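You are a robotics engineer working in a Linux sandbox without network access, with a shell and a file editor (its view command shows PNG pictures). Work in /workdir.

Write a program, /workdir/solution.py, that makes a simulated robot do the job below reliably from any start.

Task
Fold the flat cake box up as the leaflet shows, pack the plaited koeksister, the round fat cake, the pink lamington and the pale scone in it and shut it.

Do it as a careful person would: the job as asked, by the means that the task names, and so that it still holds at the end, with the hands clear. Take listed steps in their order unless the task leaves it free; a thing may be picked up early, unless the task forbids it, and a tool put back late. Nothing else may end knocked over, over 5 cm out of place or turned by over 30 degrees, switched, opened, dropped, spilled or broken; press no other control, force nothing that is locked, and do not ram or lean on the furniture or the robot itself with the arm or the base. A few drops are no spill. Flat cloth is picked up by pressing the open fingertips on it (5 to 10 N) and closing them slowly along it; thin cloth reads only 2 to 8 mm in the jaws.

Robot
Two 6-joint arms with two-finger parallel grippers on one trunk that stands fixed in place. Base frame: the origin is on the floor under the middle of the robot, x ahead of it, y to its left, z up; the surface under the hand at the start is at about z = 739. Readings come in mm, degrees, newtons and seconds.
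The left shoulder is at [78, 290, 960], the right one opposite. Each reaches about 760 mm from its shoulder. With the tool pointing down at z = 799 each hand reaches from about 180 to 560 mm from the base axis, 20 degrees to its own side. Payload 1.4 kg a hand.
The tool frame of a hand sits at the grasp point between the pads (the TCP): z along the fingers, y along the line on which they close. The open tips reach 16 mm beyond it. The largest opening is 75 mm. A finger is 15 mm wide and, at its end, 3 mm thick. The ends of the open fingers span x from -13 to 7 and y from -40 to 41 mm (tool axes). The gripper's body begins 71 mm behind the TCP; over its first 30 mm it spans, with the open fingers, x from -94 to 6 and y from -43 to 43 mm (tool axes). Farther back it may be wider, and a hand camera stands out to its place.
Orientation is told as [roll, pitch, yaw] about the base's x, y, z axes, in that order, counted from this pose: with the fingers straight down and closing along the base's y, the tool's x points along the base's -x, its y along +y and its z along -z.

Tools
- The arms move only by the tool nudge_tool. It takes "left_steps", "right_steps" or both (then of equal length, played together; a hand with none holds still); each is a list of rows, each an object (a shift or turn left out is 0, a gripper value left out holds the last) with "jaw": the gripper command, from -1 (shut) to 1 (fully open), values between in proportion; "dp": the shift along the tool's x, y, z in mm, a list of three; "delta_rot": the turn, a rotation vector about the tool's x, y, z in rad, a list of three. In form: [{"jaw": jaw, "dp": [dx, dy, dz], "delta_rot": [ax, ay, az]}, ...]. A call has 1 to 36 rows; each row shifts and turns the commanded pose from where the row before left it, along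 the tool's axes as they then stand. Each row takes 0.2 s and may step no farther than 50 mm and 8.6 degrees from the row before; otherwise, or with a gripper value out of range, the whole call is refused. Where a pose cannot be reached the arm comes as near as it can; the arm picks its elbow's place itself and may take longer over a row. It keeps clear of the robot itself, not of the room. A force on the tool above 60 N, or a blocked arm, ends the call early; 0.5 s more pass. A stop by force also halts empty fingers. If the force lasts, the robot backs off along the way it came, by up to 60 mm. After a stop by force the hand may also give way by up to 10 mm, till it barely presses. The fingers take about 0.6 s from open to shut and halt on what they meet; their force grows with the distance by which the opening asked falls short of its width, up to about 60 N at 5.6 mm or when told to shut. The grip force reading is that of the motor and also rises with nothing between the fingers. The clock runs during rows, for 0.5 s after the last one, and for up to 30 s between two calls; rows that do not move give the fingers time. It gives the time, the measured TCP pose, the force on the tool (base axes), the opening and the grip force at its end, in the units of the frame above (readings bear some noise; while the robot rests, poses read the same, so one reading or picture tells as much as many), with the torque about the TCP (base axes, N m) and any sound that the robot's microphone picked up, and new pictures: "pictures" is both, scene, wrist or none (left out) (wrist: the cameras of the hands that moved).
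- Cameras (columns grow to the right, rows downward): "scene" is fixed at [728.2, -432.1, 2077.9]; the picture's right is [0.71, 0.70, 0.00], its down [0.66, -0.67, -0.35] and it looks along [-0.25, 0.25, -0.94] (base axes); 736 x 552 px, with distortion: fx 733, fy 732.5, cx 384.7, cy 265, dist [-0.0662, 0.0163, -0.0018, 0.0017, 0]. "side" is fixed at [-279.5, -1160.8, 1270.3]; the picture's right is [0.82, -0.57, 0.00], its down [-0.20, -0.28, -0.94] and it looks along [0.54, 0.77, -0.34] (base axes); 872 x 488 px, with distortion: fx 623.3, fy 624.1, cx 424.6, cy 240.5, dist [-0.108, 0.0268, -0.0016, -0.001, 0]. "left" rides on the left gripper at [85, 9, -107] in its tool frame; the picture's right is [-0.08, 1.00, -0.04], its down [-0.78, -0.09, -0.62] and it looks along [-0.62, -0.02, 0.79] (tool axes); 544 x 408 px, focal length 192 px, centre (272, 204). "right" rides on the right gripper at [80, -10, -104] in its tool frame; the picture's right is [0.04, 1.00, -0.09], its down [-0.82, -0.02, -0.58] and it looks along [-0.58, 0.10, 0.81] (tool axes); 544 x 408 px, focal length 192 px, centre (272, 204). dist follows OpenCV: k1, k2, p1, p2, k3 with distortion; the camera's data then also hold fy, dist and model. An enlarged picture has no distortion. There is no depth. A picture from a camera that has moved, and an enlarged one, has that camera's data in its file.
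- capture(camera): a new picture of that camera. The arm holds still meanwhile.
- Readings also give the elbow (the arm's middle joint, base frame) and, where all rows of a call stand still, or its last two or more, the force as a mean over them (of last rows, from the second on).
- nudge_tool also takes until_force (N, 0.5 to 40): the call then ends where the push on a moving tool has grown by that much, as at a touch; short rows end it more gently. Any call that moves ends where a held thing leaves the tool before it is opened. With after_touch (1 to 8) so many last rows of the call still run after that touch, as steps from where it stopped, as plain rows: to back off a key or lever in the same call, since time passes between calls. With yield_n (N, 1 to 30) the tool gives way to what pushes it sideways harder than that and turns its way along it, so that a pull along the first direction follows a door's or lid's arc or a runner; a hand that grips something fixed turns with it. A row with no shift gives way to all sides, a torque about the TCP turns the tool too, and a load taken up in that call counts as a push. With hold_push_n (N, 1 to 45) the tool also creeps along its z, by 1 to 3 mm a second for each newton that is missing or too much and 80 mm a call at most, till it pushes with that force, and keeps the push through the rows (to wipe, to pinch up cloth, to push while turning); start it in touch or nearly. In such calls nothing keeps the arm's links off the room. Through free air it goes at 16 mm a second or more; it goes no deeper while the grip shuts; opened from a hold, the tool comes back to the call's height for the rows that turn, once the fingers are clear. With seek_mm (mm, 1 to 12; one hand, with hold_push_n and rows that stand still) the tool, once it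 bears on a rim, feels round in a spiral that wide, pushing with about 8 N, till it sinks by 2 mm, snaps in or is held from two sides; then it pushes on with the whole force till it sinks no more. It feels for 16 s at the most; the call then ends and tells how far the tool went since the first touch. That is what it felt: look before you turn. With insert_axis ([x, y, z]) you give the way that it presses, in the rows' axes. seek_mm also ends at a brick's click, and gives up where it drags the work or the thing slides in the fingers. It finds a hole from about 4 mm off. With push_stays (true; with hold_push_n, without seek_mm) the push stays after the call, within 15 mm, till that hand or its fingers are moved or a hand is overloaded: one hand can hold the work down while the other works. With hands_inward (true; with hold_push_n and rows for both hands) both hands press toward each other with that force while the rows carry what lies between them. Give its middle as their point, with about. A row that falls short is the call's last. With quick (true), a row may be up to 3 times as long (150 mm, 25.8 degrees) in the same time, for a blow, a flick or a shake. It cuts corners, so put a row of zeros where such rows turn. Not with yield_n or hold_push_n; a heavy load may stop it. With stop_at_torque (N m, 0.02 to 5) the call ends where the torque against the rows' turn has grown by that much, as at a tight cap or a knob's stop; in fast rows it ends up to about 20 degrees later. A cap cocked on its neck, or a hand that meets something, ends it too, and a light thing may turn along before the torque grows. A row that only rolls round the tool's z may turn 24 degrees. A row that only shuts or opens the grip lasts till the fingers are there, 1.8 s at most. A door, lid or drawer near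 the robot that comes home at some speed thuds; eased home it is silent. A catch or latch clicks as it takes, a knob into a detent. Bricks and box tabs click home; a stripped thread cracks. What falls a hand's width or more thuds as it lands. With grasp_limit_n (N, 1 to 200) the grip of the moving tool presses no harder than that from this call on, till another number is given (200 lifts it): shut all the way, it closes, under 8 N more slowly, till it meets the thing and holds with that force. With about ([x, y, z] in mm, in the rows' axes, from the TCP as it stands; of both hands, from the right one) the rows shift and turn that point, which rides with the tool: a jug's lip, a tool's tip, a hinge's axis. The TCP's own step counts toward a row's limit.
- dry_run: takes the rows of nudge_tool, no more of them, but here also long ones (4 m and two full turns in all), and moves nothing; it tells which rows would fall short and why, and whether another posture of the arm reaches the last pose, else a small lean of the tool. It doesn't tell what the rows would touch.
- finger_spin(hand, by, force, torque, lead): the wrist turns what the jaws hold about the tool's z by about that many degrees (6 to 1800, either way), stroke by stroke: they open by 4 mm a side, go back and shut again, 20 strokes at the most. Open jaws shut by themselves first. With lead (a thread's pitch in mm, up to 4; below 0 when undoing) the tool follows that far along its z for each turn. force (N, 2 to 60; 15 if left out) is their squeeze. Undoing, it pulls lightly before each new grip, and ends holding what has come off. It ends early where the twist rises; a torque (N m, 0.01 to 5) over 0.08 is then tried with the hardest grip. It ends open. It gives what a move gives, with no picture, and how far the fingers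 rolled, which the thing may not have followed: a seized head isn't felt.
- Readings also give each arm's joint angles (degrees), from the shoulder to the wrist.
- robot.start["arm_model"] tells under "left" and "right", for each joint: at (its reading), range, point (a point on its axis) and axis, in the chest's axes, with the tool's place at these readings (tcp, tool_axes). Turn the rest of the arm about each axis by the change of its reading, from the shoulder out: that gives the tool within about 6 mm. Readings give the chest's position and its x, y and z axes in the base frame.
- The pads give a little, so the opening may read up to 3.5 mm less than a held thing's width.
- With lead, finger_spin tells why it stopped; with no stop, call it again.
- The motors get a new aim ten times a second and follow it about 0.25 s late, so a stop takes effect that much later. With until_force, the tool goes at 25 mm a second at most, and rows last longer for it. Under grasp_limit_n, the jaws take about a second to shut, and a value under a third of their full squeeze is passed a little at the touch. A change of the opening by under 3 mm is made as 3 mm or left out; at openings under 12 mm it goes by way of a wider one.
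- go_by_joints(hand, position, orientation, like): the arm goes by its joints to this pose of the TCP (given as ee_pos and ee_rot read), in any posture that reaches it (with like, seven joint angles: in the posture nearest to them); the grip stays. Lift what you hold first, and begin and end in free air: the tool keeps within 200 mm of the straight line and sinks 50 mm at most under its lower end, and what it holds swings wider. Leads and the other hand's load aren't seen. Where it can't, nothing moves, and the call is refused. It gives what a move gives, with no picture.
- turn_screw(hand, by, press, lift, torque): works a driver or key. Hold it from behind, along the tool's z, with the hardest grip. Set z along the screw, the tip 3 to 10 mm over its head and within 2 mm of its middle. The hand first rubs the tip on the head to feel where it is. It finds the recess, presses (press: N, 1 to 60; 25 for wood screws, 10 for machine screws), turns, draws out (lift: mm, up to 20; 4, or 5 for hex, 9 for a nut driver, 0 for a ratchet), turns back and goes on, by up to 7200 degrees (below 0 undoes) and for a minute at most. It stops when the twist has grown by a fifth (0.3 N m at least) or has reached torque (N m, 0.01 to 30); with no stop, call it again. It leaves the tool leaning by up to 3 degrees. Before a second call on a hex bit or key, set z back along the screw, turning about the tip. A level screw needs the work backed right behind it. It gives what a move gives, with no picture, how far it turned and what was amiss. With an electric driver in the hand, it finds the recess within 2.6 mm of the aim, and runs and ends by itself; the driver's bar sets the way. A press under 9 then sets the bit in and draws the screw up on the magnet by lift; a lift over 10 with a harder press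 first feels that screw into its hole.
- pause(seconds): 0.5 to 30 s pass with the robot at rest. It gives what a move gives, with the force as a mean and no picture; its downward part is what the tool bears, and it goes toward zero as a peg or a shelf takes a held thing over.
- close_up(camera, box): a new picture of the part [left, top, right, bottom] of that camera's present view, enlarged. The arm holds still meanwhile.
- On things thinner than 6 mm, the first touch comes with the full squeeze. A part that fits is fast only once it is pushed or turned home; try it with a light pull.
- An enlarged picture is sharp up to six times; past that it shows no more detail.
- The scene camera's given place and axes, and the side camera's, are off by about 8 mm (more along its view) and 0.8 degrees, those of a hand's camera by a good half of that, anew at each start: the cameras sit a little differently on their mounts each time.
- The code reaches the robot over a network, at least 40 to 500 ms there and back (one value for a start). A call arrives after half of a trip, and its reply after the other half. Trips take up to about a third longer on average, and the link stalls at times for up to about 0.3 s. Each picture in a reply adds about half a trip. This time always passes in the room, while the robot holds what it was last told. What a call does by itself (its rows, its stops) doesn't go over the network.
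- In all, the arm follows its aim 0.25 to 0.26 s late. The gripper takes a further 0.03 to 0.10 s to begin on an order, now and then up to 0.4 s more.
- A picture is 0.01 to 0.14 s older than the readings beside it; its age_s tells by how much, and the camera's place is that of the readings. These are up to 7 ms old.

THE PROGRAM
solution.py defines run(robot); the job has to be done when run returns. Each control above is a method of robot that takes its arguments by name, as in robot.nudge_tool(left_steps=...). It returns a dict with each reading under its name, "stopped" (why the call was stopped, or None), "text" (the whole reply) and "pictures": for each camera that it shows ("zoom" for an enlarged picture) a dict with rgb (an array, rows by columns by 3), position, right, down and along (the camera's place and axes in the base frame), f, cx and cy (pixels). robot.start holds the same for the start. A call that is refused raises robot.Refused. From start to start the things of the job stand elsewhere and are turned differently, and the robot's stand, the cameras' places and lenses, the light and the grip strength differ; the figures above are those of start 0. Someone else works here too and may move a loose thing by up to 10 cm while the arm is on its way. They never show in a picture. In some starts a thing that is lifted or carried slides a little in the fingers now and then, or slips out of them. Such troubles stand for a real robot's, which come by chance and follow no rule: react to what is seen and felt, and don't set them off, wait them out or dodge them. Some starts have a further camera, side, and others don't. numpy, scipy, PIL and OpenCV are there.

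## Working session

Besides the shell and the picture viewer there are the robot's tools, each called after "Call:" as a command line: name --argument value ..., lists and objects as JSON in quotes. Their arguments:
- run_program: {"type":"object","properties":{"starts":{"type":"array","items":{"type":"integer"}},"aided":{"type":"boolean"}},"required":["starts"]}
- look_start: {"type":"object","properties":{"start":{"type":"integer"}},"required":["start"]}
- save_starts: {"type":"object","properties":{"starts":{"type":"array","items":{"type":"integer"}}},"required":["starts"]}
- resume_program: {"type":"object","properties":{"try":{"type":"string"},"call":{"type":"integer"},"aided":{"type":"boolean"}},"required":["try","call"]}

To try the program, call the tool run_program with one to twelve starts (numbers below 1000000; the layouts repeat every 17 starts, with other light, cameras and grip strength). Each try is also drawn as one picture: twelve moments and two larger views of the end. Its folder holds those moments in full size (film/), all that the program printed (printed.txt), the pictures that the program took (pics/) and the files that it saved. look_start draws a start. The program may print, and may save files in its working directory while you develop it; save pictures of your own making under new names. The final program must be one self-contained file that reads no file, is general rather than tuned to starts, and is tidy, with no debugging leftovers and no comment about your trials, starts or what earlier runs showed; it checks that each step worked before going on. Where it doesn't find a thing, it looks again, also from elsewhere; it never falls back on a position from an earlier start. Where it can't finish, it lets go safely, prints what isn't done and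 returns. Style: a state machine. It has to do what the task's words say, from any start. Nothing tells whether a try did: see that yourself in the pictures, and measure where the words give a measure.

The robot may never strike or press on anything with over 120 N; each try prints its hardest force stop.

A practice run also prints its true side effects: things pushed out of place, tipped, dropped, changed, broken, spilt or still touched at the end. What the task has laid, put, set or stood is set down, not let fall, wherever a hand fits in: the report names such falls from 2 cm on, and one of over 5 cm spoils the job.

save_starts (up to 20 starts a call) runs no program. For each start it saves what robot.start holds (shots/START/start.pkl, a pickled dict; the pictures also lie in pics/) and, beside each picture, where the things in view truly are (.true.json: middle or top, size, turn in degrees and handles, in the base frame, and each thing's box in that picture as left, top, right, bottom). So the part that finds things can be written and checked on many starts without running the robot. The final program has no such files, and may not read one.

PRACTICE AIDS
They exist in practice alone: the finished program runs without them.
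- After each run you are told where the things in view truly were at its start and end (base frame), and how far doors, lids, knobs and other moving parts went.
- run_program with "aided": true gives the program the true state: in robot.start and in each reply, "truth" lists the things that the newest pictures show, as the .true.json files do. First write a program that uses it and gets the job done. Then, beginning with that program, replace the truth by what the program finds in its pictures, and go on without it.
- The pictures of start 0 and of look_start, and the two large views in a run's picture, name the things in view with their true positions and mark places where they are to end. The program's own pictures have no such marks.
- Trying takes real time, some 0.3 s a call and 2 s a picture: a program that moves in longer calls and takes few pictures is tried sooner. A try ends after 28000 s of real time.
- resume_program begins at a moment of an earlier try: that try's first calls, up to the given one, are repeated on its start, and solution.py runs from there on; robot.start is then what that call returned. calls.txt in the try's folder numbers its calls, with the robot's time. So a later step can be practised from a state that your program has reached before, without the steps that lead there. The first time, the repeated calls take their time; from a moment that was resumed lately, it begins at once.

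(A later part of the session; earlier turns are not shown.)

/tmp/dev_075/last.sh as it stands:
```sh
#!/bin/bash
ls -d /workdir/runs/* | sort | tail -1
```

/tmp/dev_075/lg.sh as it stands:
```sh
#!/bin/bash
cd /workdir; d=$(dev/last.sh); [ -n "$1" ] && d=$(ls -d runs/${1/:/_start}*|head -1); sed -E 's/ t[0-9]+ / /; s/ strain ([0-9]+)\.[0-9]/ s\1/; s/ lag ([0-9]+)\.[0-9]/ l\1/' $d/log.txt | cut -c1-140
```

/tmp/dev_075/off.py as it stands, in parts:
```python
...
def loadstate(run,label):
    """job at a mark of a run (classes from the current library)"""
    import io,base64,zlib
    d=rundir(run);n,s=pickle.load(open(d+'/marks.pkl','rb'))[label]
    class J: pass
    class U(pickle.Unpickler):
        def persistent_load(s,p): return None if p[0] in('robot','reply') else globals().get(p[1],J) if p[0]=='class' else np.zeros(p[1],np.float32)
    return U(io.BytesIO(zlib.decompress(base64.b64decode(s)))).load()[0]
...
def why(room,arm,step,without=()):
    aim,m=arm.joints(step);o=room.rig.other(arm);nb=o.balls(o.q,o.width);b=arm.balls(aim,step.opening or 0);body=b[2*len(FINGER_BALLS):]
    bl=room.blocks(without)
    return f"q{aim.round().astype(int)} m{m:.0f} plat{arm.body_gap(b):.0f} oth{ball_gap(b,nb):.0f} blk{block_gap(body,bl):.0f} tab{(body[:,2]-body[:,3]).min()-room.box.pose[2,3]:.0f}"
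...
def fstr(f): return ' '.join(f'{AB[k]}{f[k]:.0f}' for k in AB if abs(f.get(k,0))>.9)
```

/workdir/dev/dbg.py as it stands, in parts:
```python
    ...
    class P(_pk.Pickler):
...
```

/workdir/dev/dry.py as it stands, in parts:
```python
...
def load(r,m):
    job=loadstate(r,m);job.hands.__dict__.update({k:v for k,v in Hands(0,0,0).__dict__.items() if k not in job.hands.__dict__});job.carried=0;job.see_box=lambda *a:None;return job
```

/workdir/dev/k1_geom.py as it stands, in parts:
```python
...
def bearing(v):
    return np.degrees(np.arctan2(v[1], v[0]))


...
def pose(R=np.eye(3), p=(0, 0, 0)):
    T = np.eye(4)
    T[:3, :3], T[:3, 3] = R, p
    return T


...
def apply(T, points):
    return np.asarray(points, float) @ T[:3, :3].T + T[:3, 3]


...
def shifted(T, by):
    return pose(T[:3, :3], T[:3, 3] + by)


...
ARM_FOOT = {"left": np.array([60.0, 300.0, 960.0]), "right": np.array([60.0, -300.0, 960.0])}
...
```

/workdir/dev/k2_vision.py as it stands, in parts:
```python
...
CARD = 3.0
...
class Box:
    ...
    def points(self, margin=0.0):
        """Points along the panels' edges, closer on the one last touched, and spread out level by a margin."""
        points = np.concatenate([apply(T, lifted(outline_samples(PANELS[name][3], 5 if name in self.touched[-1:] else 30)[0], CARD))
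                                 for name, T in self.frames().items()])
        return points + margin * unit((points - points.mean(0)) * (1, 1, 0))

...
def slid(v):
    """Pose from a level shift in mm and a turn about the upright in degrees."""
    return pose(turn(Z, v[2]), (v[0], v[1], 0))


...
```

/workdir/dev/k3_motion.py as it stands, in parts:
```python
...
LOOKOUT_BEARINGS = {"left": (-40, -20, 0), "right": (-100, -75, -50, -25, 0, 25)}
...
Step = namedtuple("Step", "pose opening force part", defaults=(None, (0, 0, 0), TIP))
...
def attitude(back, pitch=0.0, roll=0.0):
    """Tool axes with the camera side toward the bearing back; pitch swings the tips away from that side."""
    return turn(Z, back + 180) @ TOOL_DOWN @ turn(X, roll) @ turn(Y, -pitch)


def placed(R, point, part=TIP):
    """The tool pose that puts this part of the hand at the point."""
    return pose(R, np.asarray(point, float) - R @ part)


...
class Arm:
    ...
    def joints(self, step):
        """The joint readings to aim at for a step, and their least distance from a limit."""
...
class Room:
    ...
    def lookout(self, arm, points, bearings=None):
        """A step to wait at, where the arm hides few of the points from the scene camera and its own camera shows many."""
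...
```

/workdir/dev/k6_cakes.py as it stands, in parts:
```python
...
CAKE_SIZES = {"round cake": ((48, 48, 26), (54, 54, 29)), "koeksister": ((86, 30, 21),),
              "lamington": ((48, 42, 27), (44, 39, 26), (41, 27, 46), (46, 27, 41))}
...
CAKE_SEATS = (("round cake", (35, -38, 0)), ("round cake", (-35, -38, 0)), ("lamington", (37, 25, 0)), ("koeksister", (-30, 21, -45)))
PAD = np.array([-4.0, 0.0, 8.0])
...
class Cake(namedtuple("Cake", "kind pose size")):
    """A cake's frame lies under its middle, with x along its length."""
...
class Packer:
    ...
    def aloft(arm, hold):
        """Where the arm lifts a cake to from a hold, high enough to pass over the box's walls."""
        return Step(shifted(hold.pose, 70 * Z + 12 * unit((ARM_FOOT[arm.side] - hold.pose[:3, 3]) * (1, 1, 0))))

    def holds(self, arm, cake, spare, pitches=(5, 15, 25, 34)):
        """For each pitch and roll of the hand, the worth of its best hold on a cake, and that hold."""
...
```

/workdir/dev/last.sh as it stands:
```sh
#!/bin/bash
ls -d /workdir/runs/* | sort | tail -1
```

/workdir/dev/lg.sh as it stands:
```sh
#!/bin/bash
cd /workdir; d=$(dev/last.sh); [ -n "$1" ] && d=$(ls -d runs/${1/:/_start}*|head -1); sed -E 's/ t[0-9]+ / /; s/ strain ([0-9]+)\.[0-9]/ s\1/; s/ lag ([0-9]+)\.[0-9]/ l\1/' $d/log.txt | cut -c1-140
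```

```bash
cd /workdir; dev/lg.sh 082:216 | grep -E '^plan|^place|^W|^== (fold_[a-z]*|raise_back|pack[0-9]*) ' | head -60 | cut -c1-60 | paste -sd' ' | fold -w 200; cat dev/k4_scene.py
```

```text
W [  2.2 -12.2   8.3] -0.5 place [ 435.7 -249.6  741.8] 0.0 place [ 435.7 -249.6  741.8] 0.0 place [ 435.7 -249.6  741.8] 0.0 place [ 435.7 -249.6  741.8] 0.0 place [ 435.7 -249.6  741.8] 0.0 == fold_
sides 242 cpu 92.0 284 place [ 435.7 -249.6  741.8] 0.0 == fold_ears 320 cpu 111.9 297 place [ 431.  -144.6  741.8] 0.0 == fold_front 464 cpu 171.5 301 place [ 431.  -144.6  741.8] 0.0 place [ 431.  -
144.6  741.8] 0.0 == fold_wings 556 cpu 196.5 308 == raise_back 597 cpu 209.3 313 plan round cake 0 0 0.0 plan round cake 0 0 0.0 plan round cake 0 0 0.0 plan round cake 0 0 0.0 plan lamington 2 8 35.
6 == pack1 611 cpu 211.8 353 plan round cake 0 0 0.0 plan round cake 0 0 0.0 plan round cake 0 0 0.0 plan round cake 0 0 0.0 plan lamington 0 0 0.0 plan koeksister 2 15 48.6 == pack2 636 cpu 223.7 354
 plan round cake 0 0 0.0 plan round cake 0 0 0.0 plan round cake 0 0 0.0 plan round cake 0 0 0.0 plan lamington 0 0 0.0 plan round cake 0 0 0.0 plan round cake 0 0 0.0 plan round cake 0 0 0.0 plan rou
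nd cake 0 0 0.0 plan lamington 0 0 0.0 == pack3 646 cpu 228.2 354 plan round cake 0 0 0.0 plan round cake 12 0 0.0 plan round cake 0 0 0.0 plan round cake 12 9 41.2 == pack4 664 cpu 237.3 354 plan rou
nd cake 0 0 0.0 plan lamington 11 9 50.7 == pack5 682 cpu 245.4 354 plan round cake 0 0 0.0 plan round cake 0 0 0.0 == pack6 692 cpu 250.1 354 plan round cake 9 0 0.0 plan round cake 0 0 0.0 == pack7 
702 cpu 256.1 354 plan round cake 19 0 0.0 plan round cake 0 0 0.0 == pack8 712 cpu 263.6 354 plan round cake 20 0 0.0 plan round cake 0 0 0.0 == pack9 722 cpu 272.2 354 plan round cake 20 0 0.0


# ---------------------------------------------------------------- what stands on the table

TABLE_Z = 739.0
TRAY_SIZE, TRAY_RIM, TRAY_FLOOR = np.array([320.0, 132.0]), 12.0, 5.0
LEAFLET_WIDTH, LEAFLET_HEIGHT, LEAFLET_LEAN = 425.0, 300.0, 30.0


def rectangle(size):
    return np.array([(-1, -1), (1, -1), (1, 1), (-1, 1)]) * size / 2


def table_corner(top):
    """The frame of the table's near left corner, from points on its top; x points away from the robot, y to the left."""
    def reaches(angle):
        return ((((480, -200) - top[:, :2]) @ heading(angle)[:2]).max(), ((top[:, :2] - (560, 100)) @ heading(angle + 90)[:2]).max())

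    R = turn(Z, min(np.arange(-15, 15.1, 0.5), key=lambda angle: np.dot(reaches(angle), (2, 1))))
    return pose(R, R @ ((top @ R)[:, 0].min(), max((top @ R)[:, 1].max(), ARM_FOOT["left"] @ R[:, 1] + 100), top[0, 2]))


def find_leaflet(plan, palette, tray):
    """The frame of the middle of the leaflet's lower edge, with x pointing to its back."""
    bare = palette.is_table(plan.tint)
    white = ~bare & ~palette.is_card(plan.tint) & (plan.rgb[..., 1] > np.median(plan.rgb[bare & plan.shown, 1]))
    white &= (np.abs(apply(inv(tray.pose), plan.points)) > tray.half + 10).any(-1)
    frame, score = plan.match(white, bare, [rectangle((24, LEAFLET_WIDTH))], range(-45, 46, 2), (24, 16), (-1, 0))
    log('  leaf',score*10)
    return frame @ pose(p=(-12, 0, 0))


def find_tray(view, corner, before=None):
    """The tray as a block; where a side of it doesn't show, its size is taken to be as before."""
    plan = Plan(view, corner[2, 3] + TRAY_RIM)
    plan.shown &= (apply(inv(corner), plan.points)[..., :2] * (1, -1) > 4).all(-1)
    size = 2 * before.half[:2] - 8 if before else TRAY_SIZE
    bare = view.palette.is_table(plan.tint)
    pale = ~bare & ~view.palette.is_card(plan.tint) & (plan.rgb[..., 0] > np.median(plan.rgb[bare & plan.shown, 0]))
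    pale |= plan.tint[..., 0] > view.palette.card[0] + 0.1
    frame, score = plan.match(pale, bare, [rectangle(size)], range(0, 180, 2), (70, 20))
    log('tray',score*10)
    if score < 0.35:
        raise Trouble("the tray isn't to be seen")
    local, votes = apply(inv(frame), plan.points[plan.shown])[:, :2], (1 * pale - bare)[plan.shown]

    def side(axis, sign):
        band = (np.abs(local[:, 1 - axis]) < 0.4 * size[1 - axis]) & (sign * local[:, axis] > 0)
        beyond = sign * local[band, axis] - size[axis] / 2
        return size[axis] / 2 + max(range(-26, 27), key=lambda more: votes[band][beyond < more].sum() - abs(more))

    low, high = (np.array([side(0, sign), side(1, sign)]) for sign in (-1, 1))
    return Block(frame @ pose(p=(*(high - low) / 2, -TRAY_RIM)), np.r_[(high + low) / 2 + 4, TRAY_RIM])


def find_fixtures(view, z):
    """The table's near left corner, and blocks for the wall beside it, the leaflet's stand and the tray."""
    plan = Plan(view, z)
    bare = ndimage.binary_opening(plan.shown & view.palette.is_table(plan.tint), iterations=2)
    labels, _ = ndimage.label(bare)
    corner = table_corner(plan.points[bare & (np.bincount(labels.ravel())[labels] > 0.01 * bare.sum())])
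    tray = find_tray(view, corner)
    stand = find_leaflet(plan, view.palette, tray) @ pose(turn(Y, LEAFLET_LEAN)) @ pose(p=(60, 0, LEAFLET_HEIGHT / 2))
    return corner, {"wall": Block(corner @ pose(p=(0, 100, 400)), np.array([900, 100, 700])), "tray": tray,
                    "leaflet": Block(stand, np.array([60, LEAFLET_WIDTH / 2 + 10, LEAFLET_HEIGHT / 2]))}


class Place:
    """A pose for the box near the one that the arms like: clear of the fixtures, and well on the table.

    A fingertip that closes on the point pried must not have to climb the table's edge."""

    LEEWAY = np.array([14.0, 45.0, 5.0])

    def __init__(self, box, fixtures, corner, liked, pried):
        self.fixtures, self.corner, self.liked, self.pried = fixtures, corner, liked, pried
        self.rim = apply(inv(box.pose), box.points())
        self.pose = min((shifted(slid(liked + self.LEEWAY * off), box.pose[2, 3] * Z)
                         for off in itertools.product(np.linspace(-2.8, 2.8, 15), repeat=3)), key=self.cost)

    def cost(self, T):
        balls = np.c_[apply(T, self.rim), np.zeros(len(self.rim))]
        inset = apply(inv(self.corner) @ T, [(-SIDE_X, 70, 0), (-SIDE_X, -250, 0), (*self.pried, 0)])[:, 0]
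        lacks = np.array([30 - block_gap(balls, [self.fixtures["tray"]]), 50 - block_gap(balls, [self.fixtures["leaflet"]]),
                          22 - inset[:2].min(), 14 - abs(inset[2] - 4)])
        off = (np.r_[T[:2, 3], bearing(T[:, 0])] - self.liked) / self.LEEWAY
        return off @ off + (np.maximum(lacks, 0) ** 2).sum() / 50

    def suits(self, T):
        return self.cost(T) < self.cost(self.pose) + 4

    def overhangs(self, T):
        return apply(inv(self.corner), T[:3, 3])[0] < SIDE_X


# ---------------------------------------------------------------- getting to know an arm by its pictures of the flat blank

def tip_corners(width):
    return np.array([[5.5, sign * (width / 2 + 1.1), 15.7] for sign in (-1, 1)])


def find_tips(view, mount, width):
    """The directions in which a hand's camera sees its two dark fingertips against a lighter ground, or None."""
    found = []
    grey = cv2.GaussianBlur(view.rgb[..., :2].mean(-1), (0, 0), 0.8)
    rows, columns = np.indices(grey.shape)
    for corner in tip_corners(width):
        tip, shank = view.project(np.array([corner, corner - (4, 0, 25)]), mount)
        length, ahead = np.linalg.norm(tip - shank), unit(tip - shank)
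        near = np.hypot(columns - tip[0], rows - tip[1]) < 1.1 * length
        dark, light = np.percentile(grey[near], (2, 60))
        labels, count = ndimage.label(ndimage.binary_opening(near & (grey < (dark + light) / 2)))
        if count == 0 or light < 1.6 * dark:
            return None
        finger = np.argwhere(labels == 1 + np.argmax(np.bincount(labels.ravel())[1:]))[:, ::-1]
        reach = finger @ ahead
        end = finger[reach > reach.max() - 0.05 * length].mean(0)
        found.append(end + (reach.max() - end @ ahead) * ahead)
        if np.linalg.norm(found[-1] - tip) > 0.85 * length:
            return None
    return (np.array(found) - view.centre) / view.focal


def fit_arm(arm):
    """Fit the arm's errors to its sightings (joints, camera pose) and to its fingertips' directions; gives the misses in mm."""
    def misses(errors):
        arm.set_errors(errors)
        parts = []
        for q, camera in arm.sightings:
            off = inv(arm.true(q) @ pose(p=TIP)) @ camera @ inv(arm.mount) @ pose(p=TIP)
            parts.append(np.r_[off[:3, 3] / 0.7, np.degrees(log_rot(off[:3, :3])) / 0.15])
        for width, directions in arm.tips:
            tips = apply(inv(arm.mount), tip_corners(width))
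            parts.append(450 * (tips[:, :2] / tips[:, 2:] - directions).ravel())
        return np.concatenate(parts + [errors])

    fit = least_squares(misses, arm.errors, loss="soft_l1", f_scale=2.0, max_nfev=12)
    return 0.7 * np.linalg.norm(misses(fit.x)[:6 * len(arm.sightings)].reshape(-1, 6)[:, :3], axis=1)


def survey_steps(room, arm, around, count):
    """Varied steps round a place from which the blank's edge shows well; the first show the fingertips against the card."""
    blank, lens, steps, joints, backdrop = room.box.pose, room.rig.cameras[arm.side], [], [], []
    for point in around + list(itertools.product((-50, 60), (-180, -60, 50, 160, 270), (70, 135))):
        for swing, pitch, roll in itertools.product((-80, -40, 0, 40, 80), (-10, 20, 45), (-45, -20, 0, 20, 45)):
            T = placed(attitude(bearing(ARM_FOOT[arm.side] - point) + swing, pitch, roll), point)
            q, margin = inverse(arm.side, T)
            if margin > 9:
                camera = inv(blank) @ T @ arm.mount
                pixels = lens.project(lifted(RIM[::4], CARD), camera)
                if (lens.shows(pixels) & (pixels[:, 1] < lens.centre[1] + 25)).mean() > 0.45:
                    rays = apply(inv(blank) @ T, tip_corners(FULL_OPENING)) - camera[:3, 3]
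                    behind = camera[:3, 3] - rays * camera[2, 3] / np.minimum(rays[:, 2:], -1)
                    steps.append(Step(T, FULL_OPENING))
                    joints.append(q)
                    backdrop.append(min(30, ((120, 205) - np.abs(behind[:, :2] - (0, -70))).min()))
    weights, clearance = np.array([1.5, 1.5, 1, 1, 1, 0.6]), room.gauge(arm, FULL_OPENING)
    joints, left, chosen = np.array(joints).reshape(-1, 6), list(range(len(steps))), []
    while left and len(chosen) < count:
        known = [q for q, _ in arm.sightings] + list(joints[chosen])
        worth = cdist(joints * weights, known * weights).min(1) if known else -np.linalg.norm(joints - joints.mean(0), axis=1)
        best = left.pop(np.argmax((worth + 3 * (len(chosen) < 2) * np.array(backdrop))[left]))
        chosen += [best] * bool(clearance(joints[best]) > 45)
    return [steps[k] for k in chosen[:2] + sorted(chosen[2:], key=lambda k: joints[k, 5])]


def survey(room, arm, around, count):
    """Look at the flat blank from some more places, and fit the arm's errors to all that it has seen."""
    blank = room.box.pose
    for step in survey_steps(room, arm, around, count):
        if arm.joints(step)[1] < 1:
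            continue
        room.go(arm, step, rest=1)
        view = room.rig.look(arm.side)
        camera = fit_camera_to_blank(view, align_roughly(view, inv(blank) @ view.pose, (inv(blank) @ arm.pose)[:3, 3]))
        if camera is None:
            continue
        arm.sightings.append((arm.q, blank @ camera))
        palette = Palette.of_blank(view, camera)
        room.rig.cameras[arm.side].palette = view.palette or palette
        beside = np.concatenate([tip_corners(arm.width + more) + 8 * X for more in (-20, 0, 20)])
        if len(arm.tips) < 3 and palette.is_card(chroma(view.sample(view.project(beside, arm.mount)))).mean() > 0.8:
            close = room.rig.look(arm.side, apply(arm.pose, tip_corners(arm.width + 70)))
            directions = find_tips(close, arm.mount, arm.width)
            arm.tips += [] if directions is None else [(arm.width, directions)]
            log('  tips',None if directions is None else 1000*directions.ravel())
        if len(arm.sightings) == 1:
            fit_arm(arm)
    while arm.sightings:
        misses = fit_arm(arm)
        log('fit',arm.side,misses,len(arm.tips))
        if misses.max() < 3:
            break
        del arm.sightings[np.argmax(misses)]
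```

```bash
cd /workdir; dev/lg.sh 082:222 | awk '$2=="pack"{f=1} f' | grep -v '^plan' | head -50;  dev/lg.sh 082:222 | grep -E '^tray [0-9.]+ \['; python3 - <<'E'
import pickle
R=pickle.load(open('/workdir/runs/082_start222/rec.pkl','rb'))
p=None
for r in R:
    t=[v for k,v in r['truth'].items() if 'tray' in k]
    if t and (t[0]['centre'],t[0]['yaw'])!=p: p=(t[0]['centre'],t[0]['yaw']);print(r['n'],p,t[0]['size'])
E
```

```text
== pack 617 cpu 205.2 332
tray 30.7 [456.7 126.1 765.7] [ 2.6 -4.2 -8.7]
#618 l[57 259 50] F[-5 0 1] w44
#619 l[55 260 6] F[0 -1 4] w44
#620 l[59 262 6] F[1 -1 3] w3 g24
#621 l[108 236 4] F[-11 4 8] w4 g21
#622 l[111 238 4] F[-1 0 0] w4 g21
#623 l[109 237 45] F[-1 0 -2] w24
#624 l[-132 345 270] F[2 0 1] w75
tray 9.5  r [ 423 -172   26] 8.2  k [ 366 -121   21] 7.2  l [ 429 -115   27] 9.1  r [ 358 -174   29] 8.1
== put_tray_back1 625 cpu 208.1 332
tray 32.3 [501.9 107.2 765.7] [ 2.8 -4.1 -8.7]
#626 l[102 242 50] F[-11 4 1] w44
#627 l[101 242 5] F[-9 2 5] w44
#628 l[106 245 5] F[1 0 1] w3 g25
#629 l[125 233 4] F[-8 4 6] w3 g23
#630 l[128 235 5] F[12 -3 0] w3 g22
#631 l[127 237 45] F[1 -1 -2] w24
#632 l[-133 347 269] F[-2 4 -4] w75
tray 9.4  r [ 423 -172   26] 8.1  k [ 364 -120   21] 7.2  l [ 429 -115   27] 9.2  r [ 358 -172   29] 8.2
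== put_tray_back2 633 cpu 210.9 332
tray 32.1 [519.4  93.9 765.7] [ 2.9 -4.  -8.7]
#634 l[121 228 50] F[-5 1 0] w44
#635 l[118 229 5] F[7 -1 1] w44
#636 l[125 233 5] F[-1 0 2] w3 g29
#637 l[123 232 4] F[-12 3 7] w4 g22
#638 l[126 233 4] F[12 -3 -1] w3 g22
#639 l[125 235 46] F[-9 2 -1] w24
#640 l[-135 346 269] F[2 -1 6] w75
tray 9.4  r [ 423 -172   26] 8.3  k [ 366 -121   21] 7.2  l [ 429 -115   27] 9.2  r [ 358 -174   29] 8.2
== put_tray_back3 641 cpu 213.6 332
tray 32.5 [518.5  92.9 765.7] [ 2.9 -4.  -8.7]
#642 l[120 225 53] F[7 -2 0] w44
#643 l[117 227 6] F[8 -4 1] w44
#644 l[124 231 5] F[0 0 1] w3 g26
#645 l[123 232 4] F[-13 5 7] w4 g23
#646 l[128 231 5] F[10 -3 -1] w3 g23
#647 l[129 231 47] F[-11 2 -1] w24
#648 l[-133 345 272] F[1 0 0] w75
tray 9.5  r [ 423 -172   26] 8.2  k [ 366 -121   21] 7.1  l [ 429 -115   27] 9.2  r [ 358 -174   29] 8.2
== put_tray_back4 649 cpu 216.4 332
tray 32.5 [520.6  91.8 765.7] [ 2.9 -4.  -8.7]
#650 l[121 226 51] F[-6 1 1] w44
#651 l[118 230 5] F[-5 0 1] w44
#652 l[122 233 5] F[-2 1 1] w3 g22
#653 l[122 233 4] F[-11 4 7] w4 g24
#654 l[124 234 4] F[-7 1 1] w3 g23
#655 l[122 233 45] F[-1 0 -2] w24
#656 l[-134 346 270] F[3 -1 5] w75
tray 9.5  r [ 423 -172   26] 8.2  k [ 364 -120   21] 7.2  l [ 429 -115   27] 9.2  r [ 358 -172   29] 8.2
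tray 31.3 [568.8  77.1 765.7] [ 2.6 -4.2 -8.7]
tray 33.6 [535.   61.7 765.9] [ 1.4 -2.2 -9.7]
tray 30.7 [456.7 126.1 765.7] [ 2.6 -4.2 -8.7]
tray 32.3 [501.9 107.2 765.7] [ 2.8 -4.1 -8.7]
tray 32.1 [519.4  93.9 765.7] [ 2.9 -4.  -8.7]
tray 32.5 [518.5  92.9 765.7] [ 2.9 -4.  -8.7]
tray 32.5 [520.6  91.8 765.7] [ 2.9 -4.  -8.7]
tray 32.6 [519.9  90.5 765.7] [ 2.9 -4.  -8.7]
25 ([704.0, -7.0, 753.0], -147.0) [138.0, 319.0, 12.0]
498 ([647.0, 16.0, 753.0], -147.0) [138.0, 319.0, 12.0]
544 ([591.0, 42.0, 753.0], -147.0) [138.0, 319.0, 12.0]
620 ([590.0, 42.0, 753.0], -147.0) [138.0, 319.0, 12.0]
621 ([639.0, 29.0, 753.0], -145.0) [138.0, 319.0, 12.0]
629 ([660.0, 21.0, 753.0], -145.0) [138.0, 319.0, 12.0]
636 ([659.0, 20.0, 753.0], -144.0) [138.0, 319.0, 12.0]
644 ([658.0, 19.0, 753.0], -144.0) [138.0, 319.0, 12.0]
646 ([662.0, 18.0, 753.0], -144.0) [138.0, 319.0, 12.0]
652 ([660.0, 18.0, 753.0], -144.0) [138.0, 319.0, 12.0]
660 ([660.0, 17.0, 753.0], -144.0) [138.0, 319.0, 12.0]
662 ([661.0, 17.0, 753.0], -144.0) [138.0, 319.0, 12.0]
663 ([662.0, 17.0, 753.0], -144.0) [138.0, 319.0, 12.0]
```

```bash
cd /workdir; cat > /tmp/t.py <<'E'
exec(open('/workdir/dev/off.py').read())
job=loadstate('082:216','pack3');P=job.packer;room=job.room
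print(job.box.pose[:3,3],bearing(job.box.pose[:,0]),fstr(job.folds),job.corner[:3,3],bearing(job.corner[:,0]))
for arm in (job.left,job.right):
  for kind,place in CAKE_SEATS:
    seat=job.box.pose@shifted(slid(place),CARD*Z);c=Cake(kind,seat,CAKE_SIZES[kind][0])
    for k in range(4): room.fixtures.pop(k,None)
    if arm is job.left:
        s=room.lookout(job.right,job.box.points(),LOOKOUT_BEARINGS['right'][:3]);job.right.q=job.right.aim=job.right.joints(s)[0]
    else:
        s=room.lookout(job.left,job.box.points());job.left.q=job.left.aim=job.left.joints(s)[0]
    print(arm.side,kind,place,np.linalg.norm((seat[:3,3]-apply(arm.foot,ARM_FOOT[arm.side]))[:2]).round(),len(P.holds(arm,c,9)),len(P.holds(arm,c,20)))
    if arm is job.left and place[0]==35:
        for pitch in (15,25,34):
            T=placed(attitude(bearing(ARM_FOOT['left']-seat[:3,3]),pitch),seat[:3,3]+12*Z,PAD);print('  ',pitch,why(room,arm,Step(T,60)),why(room,arm,P.aloft(arm,Step(T,60))))
E
python3 /tmp/t.py
```

```text
[ 431.93 -137.51  741.84] 1.1191217183984694 nS91 fS91 nFE94 fFE83 nBE93 fBE91 F88 T84 I105 B28 L-1 nW101 fW100 Fl56 [328.   428.   741.84] 0.0
left round cake (35, -38, 0) 615.0 0 0
   15 q[-50  86  20  65  -1   0] m-61 plat153 oth304 blk11 tab56 q[-49  79  20  72  -1   1] m-58 plat155 oth296 blk66 tab120
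   25 q[-49  86  20  55  -1   0] m-17 plat150 oth305 blk-15 tab37 q[-49  79  20  62  -1   0] m-14 plat173 oth296 blk53 tab107
   34 q[-49  70  50  25  -1   0] m30 plat190 oth289 blk-10 tab40 q[-49  60  53  32  -1   0] m33 plat184 oth285 blk55 tab110
left round cake (-35, -38, 0) 572.0 9 7
left lamington (37, 25, 0) 569.0 9 7
left koeksister (-30, 21, -45) 528.0 15 13
right round cake (35, -38, 0) 417.0 19 20
right round cake (-35, -38, 0) 351.0 20 20
right lamington (37, 25, 0) 442.0 19 18
right koeksister (-30, 21, -45) 381.0 20 18
```

```bash
cd /workdir; dev/lg.sh 082:210 | awk '$2=="put_tray_back"{f=1} f' | head -75
```

```text
== put_tray_back 676 cpu 225.5 350
stance front 14.0 [ 0.  81.5  0. ] [-9.4  0.  -3.4]
#677 l[4 110 60] F[0 -1 2] w18
#678 l[4 90 52] F[-1 2 3] w18 s1 l1
#679 l[4 81 53] F[-3 2 2] w18 |423,-128 y2 s1 l0
#680 l[5 79 47] F[0 1 10] w19 g3
stance back 14.0 [  0.  -81.5   0. ] [ 8.7 -0.  -5. ]
#681 (l w19 g3) r[-16 -269 71] F[1 -4 -1] w2
#682 (l w19 g4) r[7 -233 55] F[-1 0 0] w2
#683 (l w19 g4) r[6 -219 71] F[3 -4 -2] w2 B32 s1 l0
#684 (l w19 g4) r[6 -176 114] F[2 -3 -2] w2 B51 L3 s2 l1
#685 (l w19 g4) r[6 -143 115] F[2 -4 0] w40 B66 L6 s4 l2
#686 (l w19 g3) r[5 -116 91] F[0 -2 2] w75 B78 L7 s4 l2
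#687 (l w19 g4) r[4 -90 80] F[-1 -1 1] w75 B90 s3 l0
#688 (l w19 g3) r[6 -81 77] F[1 -3 2] w75 L15 s7 l4
#689 (l w19 g4) r[5 -69 72] F[0 -3 4] w75 L28 s8 l1
#690 (l w19 g4) r[5 -65 69] F[0 -2 -1] w75 L37 fBE90 s8 l0
#691 (l w19 g4) r[4 -65 70] F[3 -5 -3] w75 |424,-127 y3 L40 s11 l3
#692 (l w19 g4) r[5 -67 73] F[-2 -6 0] w75 |429,-124 y5 s21 l11
#693 (l w19 g5) r[3 -69 76] F[2 -10 6] w75 |434,-121 y8 nBE93 fBE93 s39 l19
#694 (l w19 g5) r[3 -72 77] F[3 -3 -2] w75 nBE94 fBE94 nW85
TROUBLE something holds the right hand back
== shut1 694 cpu 226.0 350
#695 l[-6 105 95] F[2 -1 -3] w74 |435,-119 y8 L38
#696 l[-7 104 94] F[0 0 0] w74
#697 r[3 -75 78] F[0 0 0] w75 |435,-118 y8 L37
#698 r[-179 -274 189] F[1 1 2] w75 |432,-112 y7 nBE93
#699 l[-144 284 260] F[0 -1 -1] w74 B45 L18
see q0.48 5s ERR:B=51(45) ERR:nW=92(85) ERR:L=11(18) ERR:fW=109(98)
see q0.49 3s ERR:fW=106(98)
place [ 403.3 -136.5  741.3] -4.0
stance near side 9.5 [-86.5   0.    0. ] [-10.   0.   0.]
#706 r[-88 -1 83] F[0 0 1] w44
#707 r[-88 0 38] F[-1 -1 1] w44 fBE90
#708 r[-87 -2 35] F[-1 1 0] w2 g53 |430,-112 y7
#709 r[-86 -2 36] F[2 2 -1] w2 g53 |411,-140 y-3
#710 r[-85 -2 84] F[-1 0 -2] w44
#711 r[-182 -103 186] F[1 1 1] w75
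see q0.49 5s
== shut2 714 cpu 241.0 350
stance front 14.0 [ 0.  81.5  0. ] [-9.4  0.  -3.4]
#715 l[4 112 59] F[1 0 3] w18
#716 l[5 91 53] F[-2 2 3] w18 s0 l0
#717 l[5 80 52] F[-1 1 2] w18 s1 l0
#718 l[6 81 47] F[-1 -1 9] w19 g4 |411,-141 y-3
stance back 14.0 [  0.  -81.5   0. ] [ 8.7 -0.  -5. ]
#719 (l w19 g4) r[-19 -224 136] F[0 -1 2] w4
#720 (l w19 g4) r[4 -187 121] F[1 -3 -1] w4
#721 (l w19 g4) r[5 -166 127] F[3 -6 -3] w4 s0 l0
#722 (l w19 g4) r[4 -155 128] F[2 -3 -4] w4 B50 s0 l0
#723 (l w19 g3) r[5 -138 112] F[-1 -2 4] w40 B58 L20 s1 l1
#724 (l w19 g4) r[5 -114 92] F[0 -3 2] w75 B70 L22 s1 l0
#725 (l w19 g4) r[4 -91 82] F[0 -2 4] w75 B80 L24 s1 l1
#726 (l w19 g3) r[4 -77 75] F[0 -4 5] w75 B87 L26 s1 l0
#727 (l w19 g3) r[4 -68 71] F[0 -4 3] w75 B90 L30 s1 l0
#728 (l w19 g3) r[4 -64 69] F[0 -1 -3] w75 L37 s2 l1
#729 (l w19 g4) r[5 -66 70] F[1 -4 -4] w75 |412,-139 y-2 L40 s5 l4
#730 (l w19 g4) r[4 -68 73] F[-2 -5 0] w75 |418,-136 y1 fBE92 s16 l12
#731 (l w19 g4) r[4 -70 76] F[-2 -10 7] w75 |422,-133 y2 fBE93 s32 l19
#732 (l w19 g4) r[3 -72 76] F[-1 -1 1] w75 |423,-133 y2 nBE94 nW84
TROUBLE something holds the right hand back
== shut3 732 cpu 241.6 350
#733 l[-6 107 93] F[-1 0 -6] w75 |423,-131 y3 L37
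#734 l[-7 107 92] F[0 0 -1] w75
#735 r[-10 -112 133] F[1 0 -3] w75 |417,-112 y0 B73 L26
#736 r[-10 -112 132] F[-1 -1 1] w75
#737 r[-180 -135 187] F[2 0 1] w75 |412,-109 y-3 nBE93
#738 l[-171 253 261] F[-2 0 -3] w75 B45 L20 fBE90
see q0.51 3s
stance front 14.0 [ 0.  81.5  0. ] [-9.4  0.  -3.4]
#742 l[6 111 60] F[0 0 2] w18
#743 l[5 89 52] F[-2 1 1] w18 s0 l1
#744 l[5 80 53] F[-2 1 2] w18 |412,-110 y-3 s1 l1
#745 l[5 79 47] F[-1 1 11] w19 g4
stance back 12.1 [ -0.  -81.5   0. ] [ 8.7 -0.  -5. ]
```

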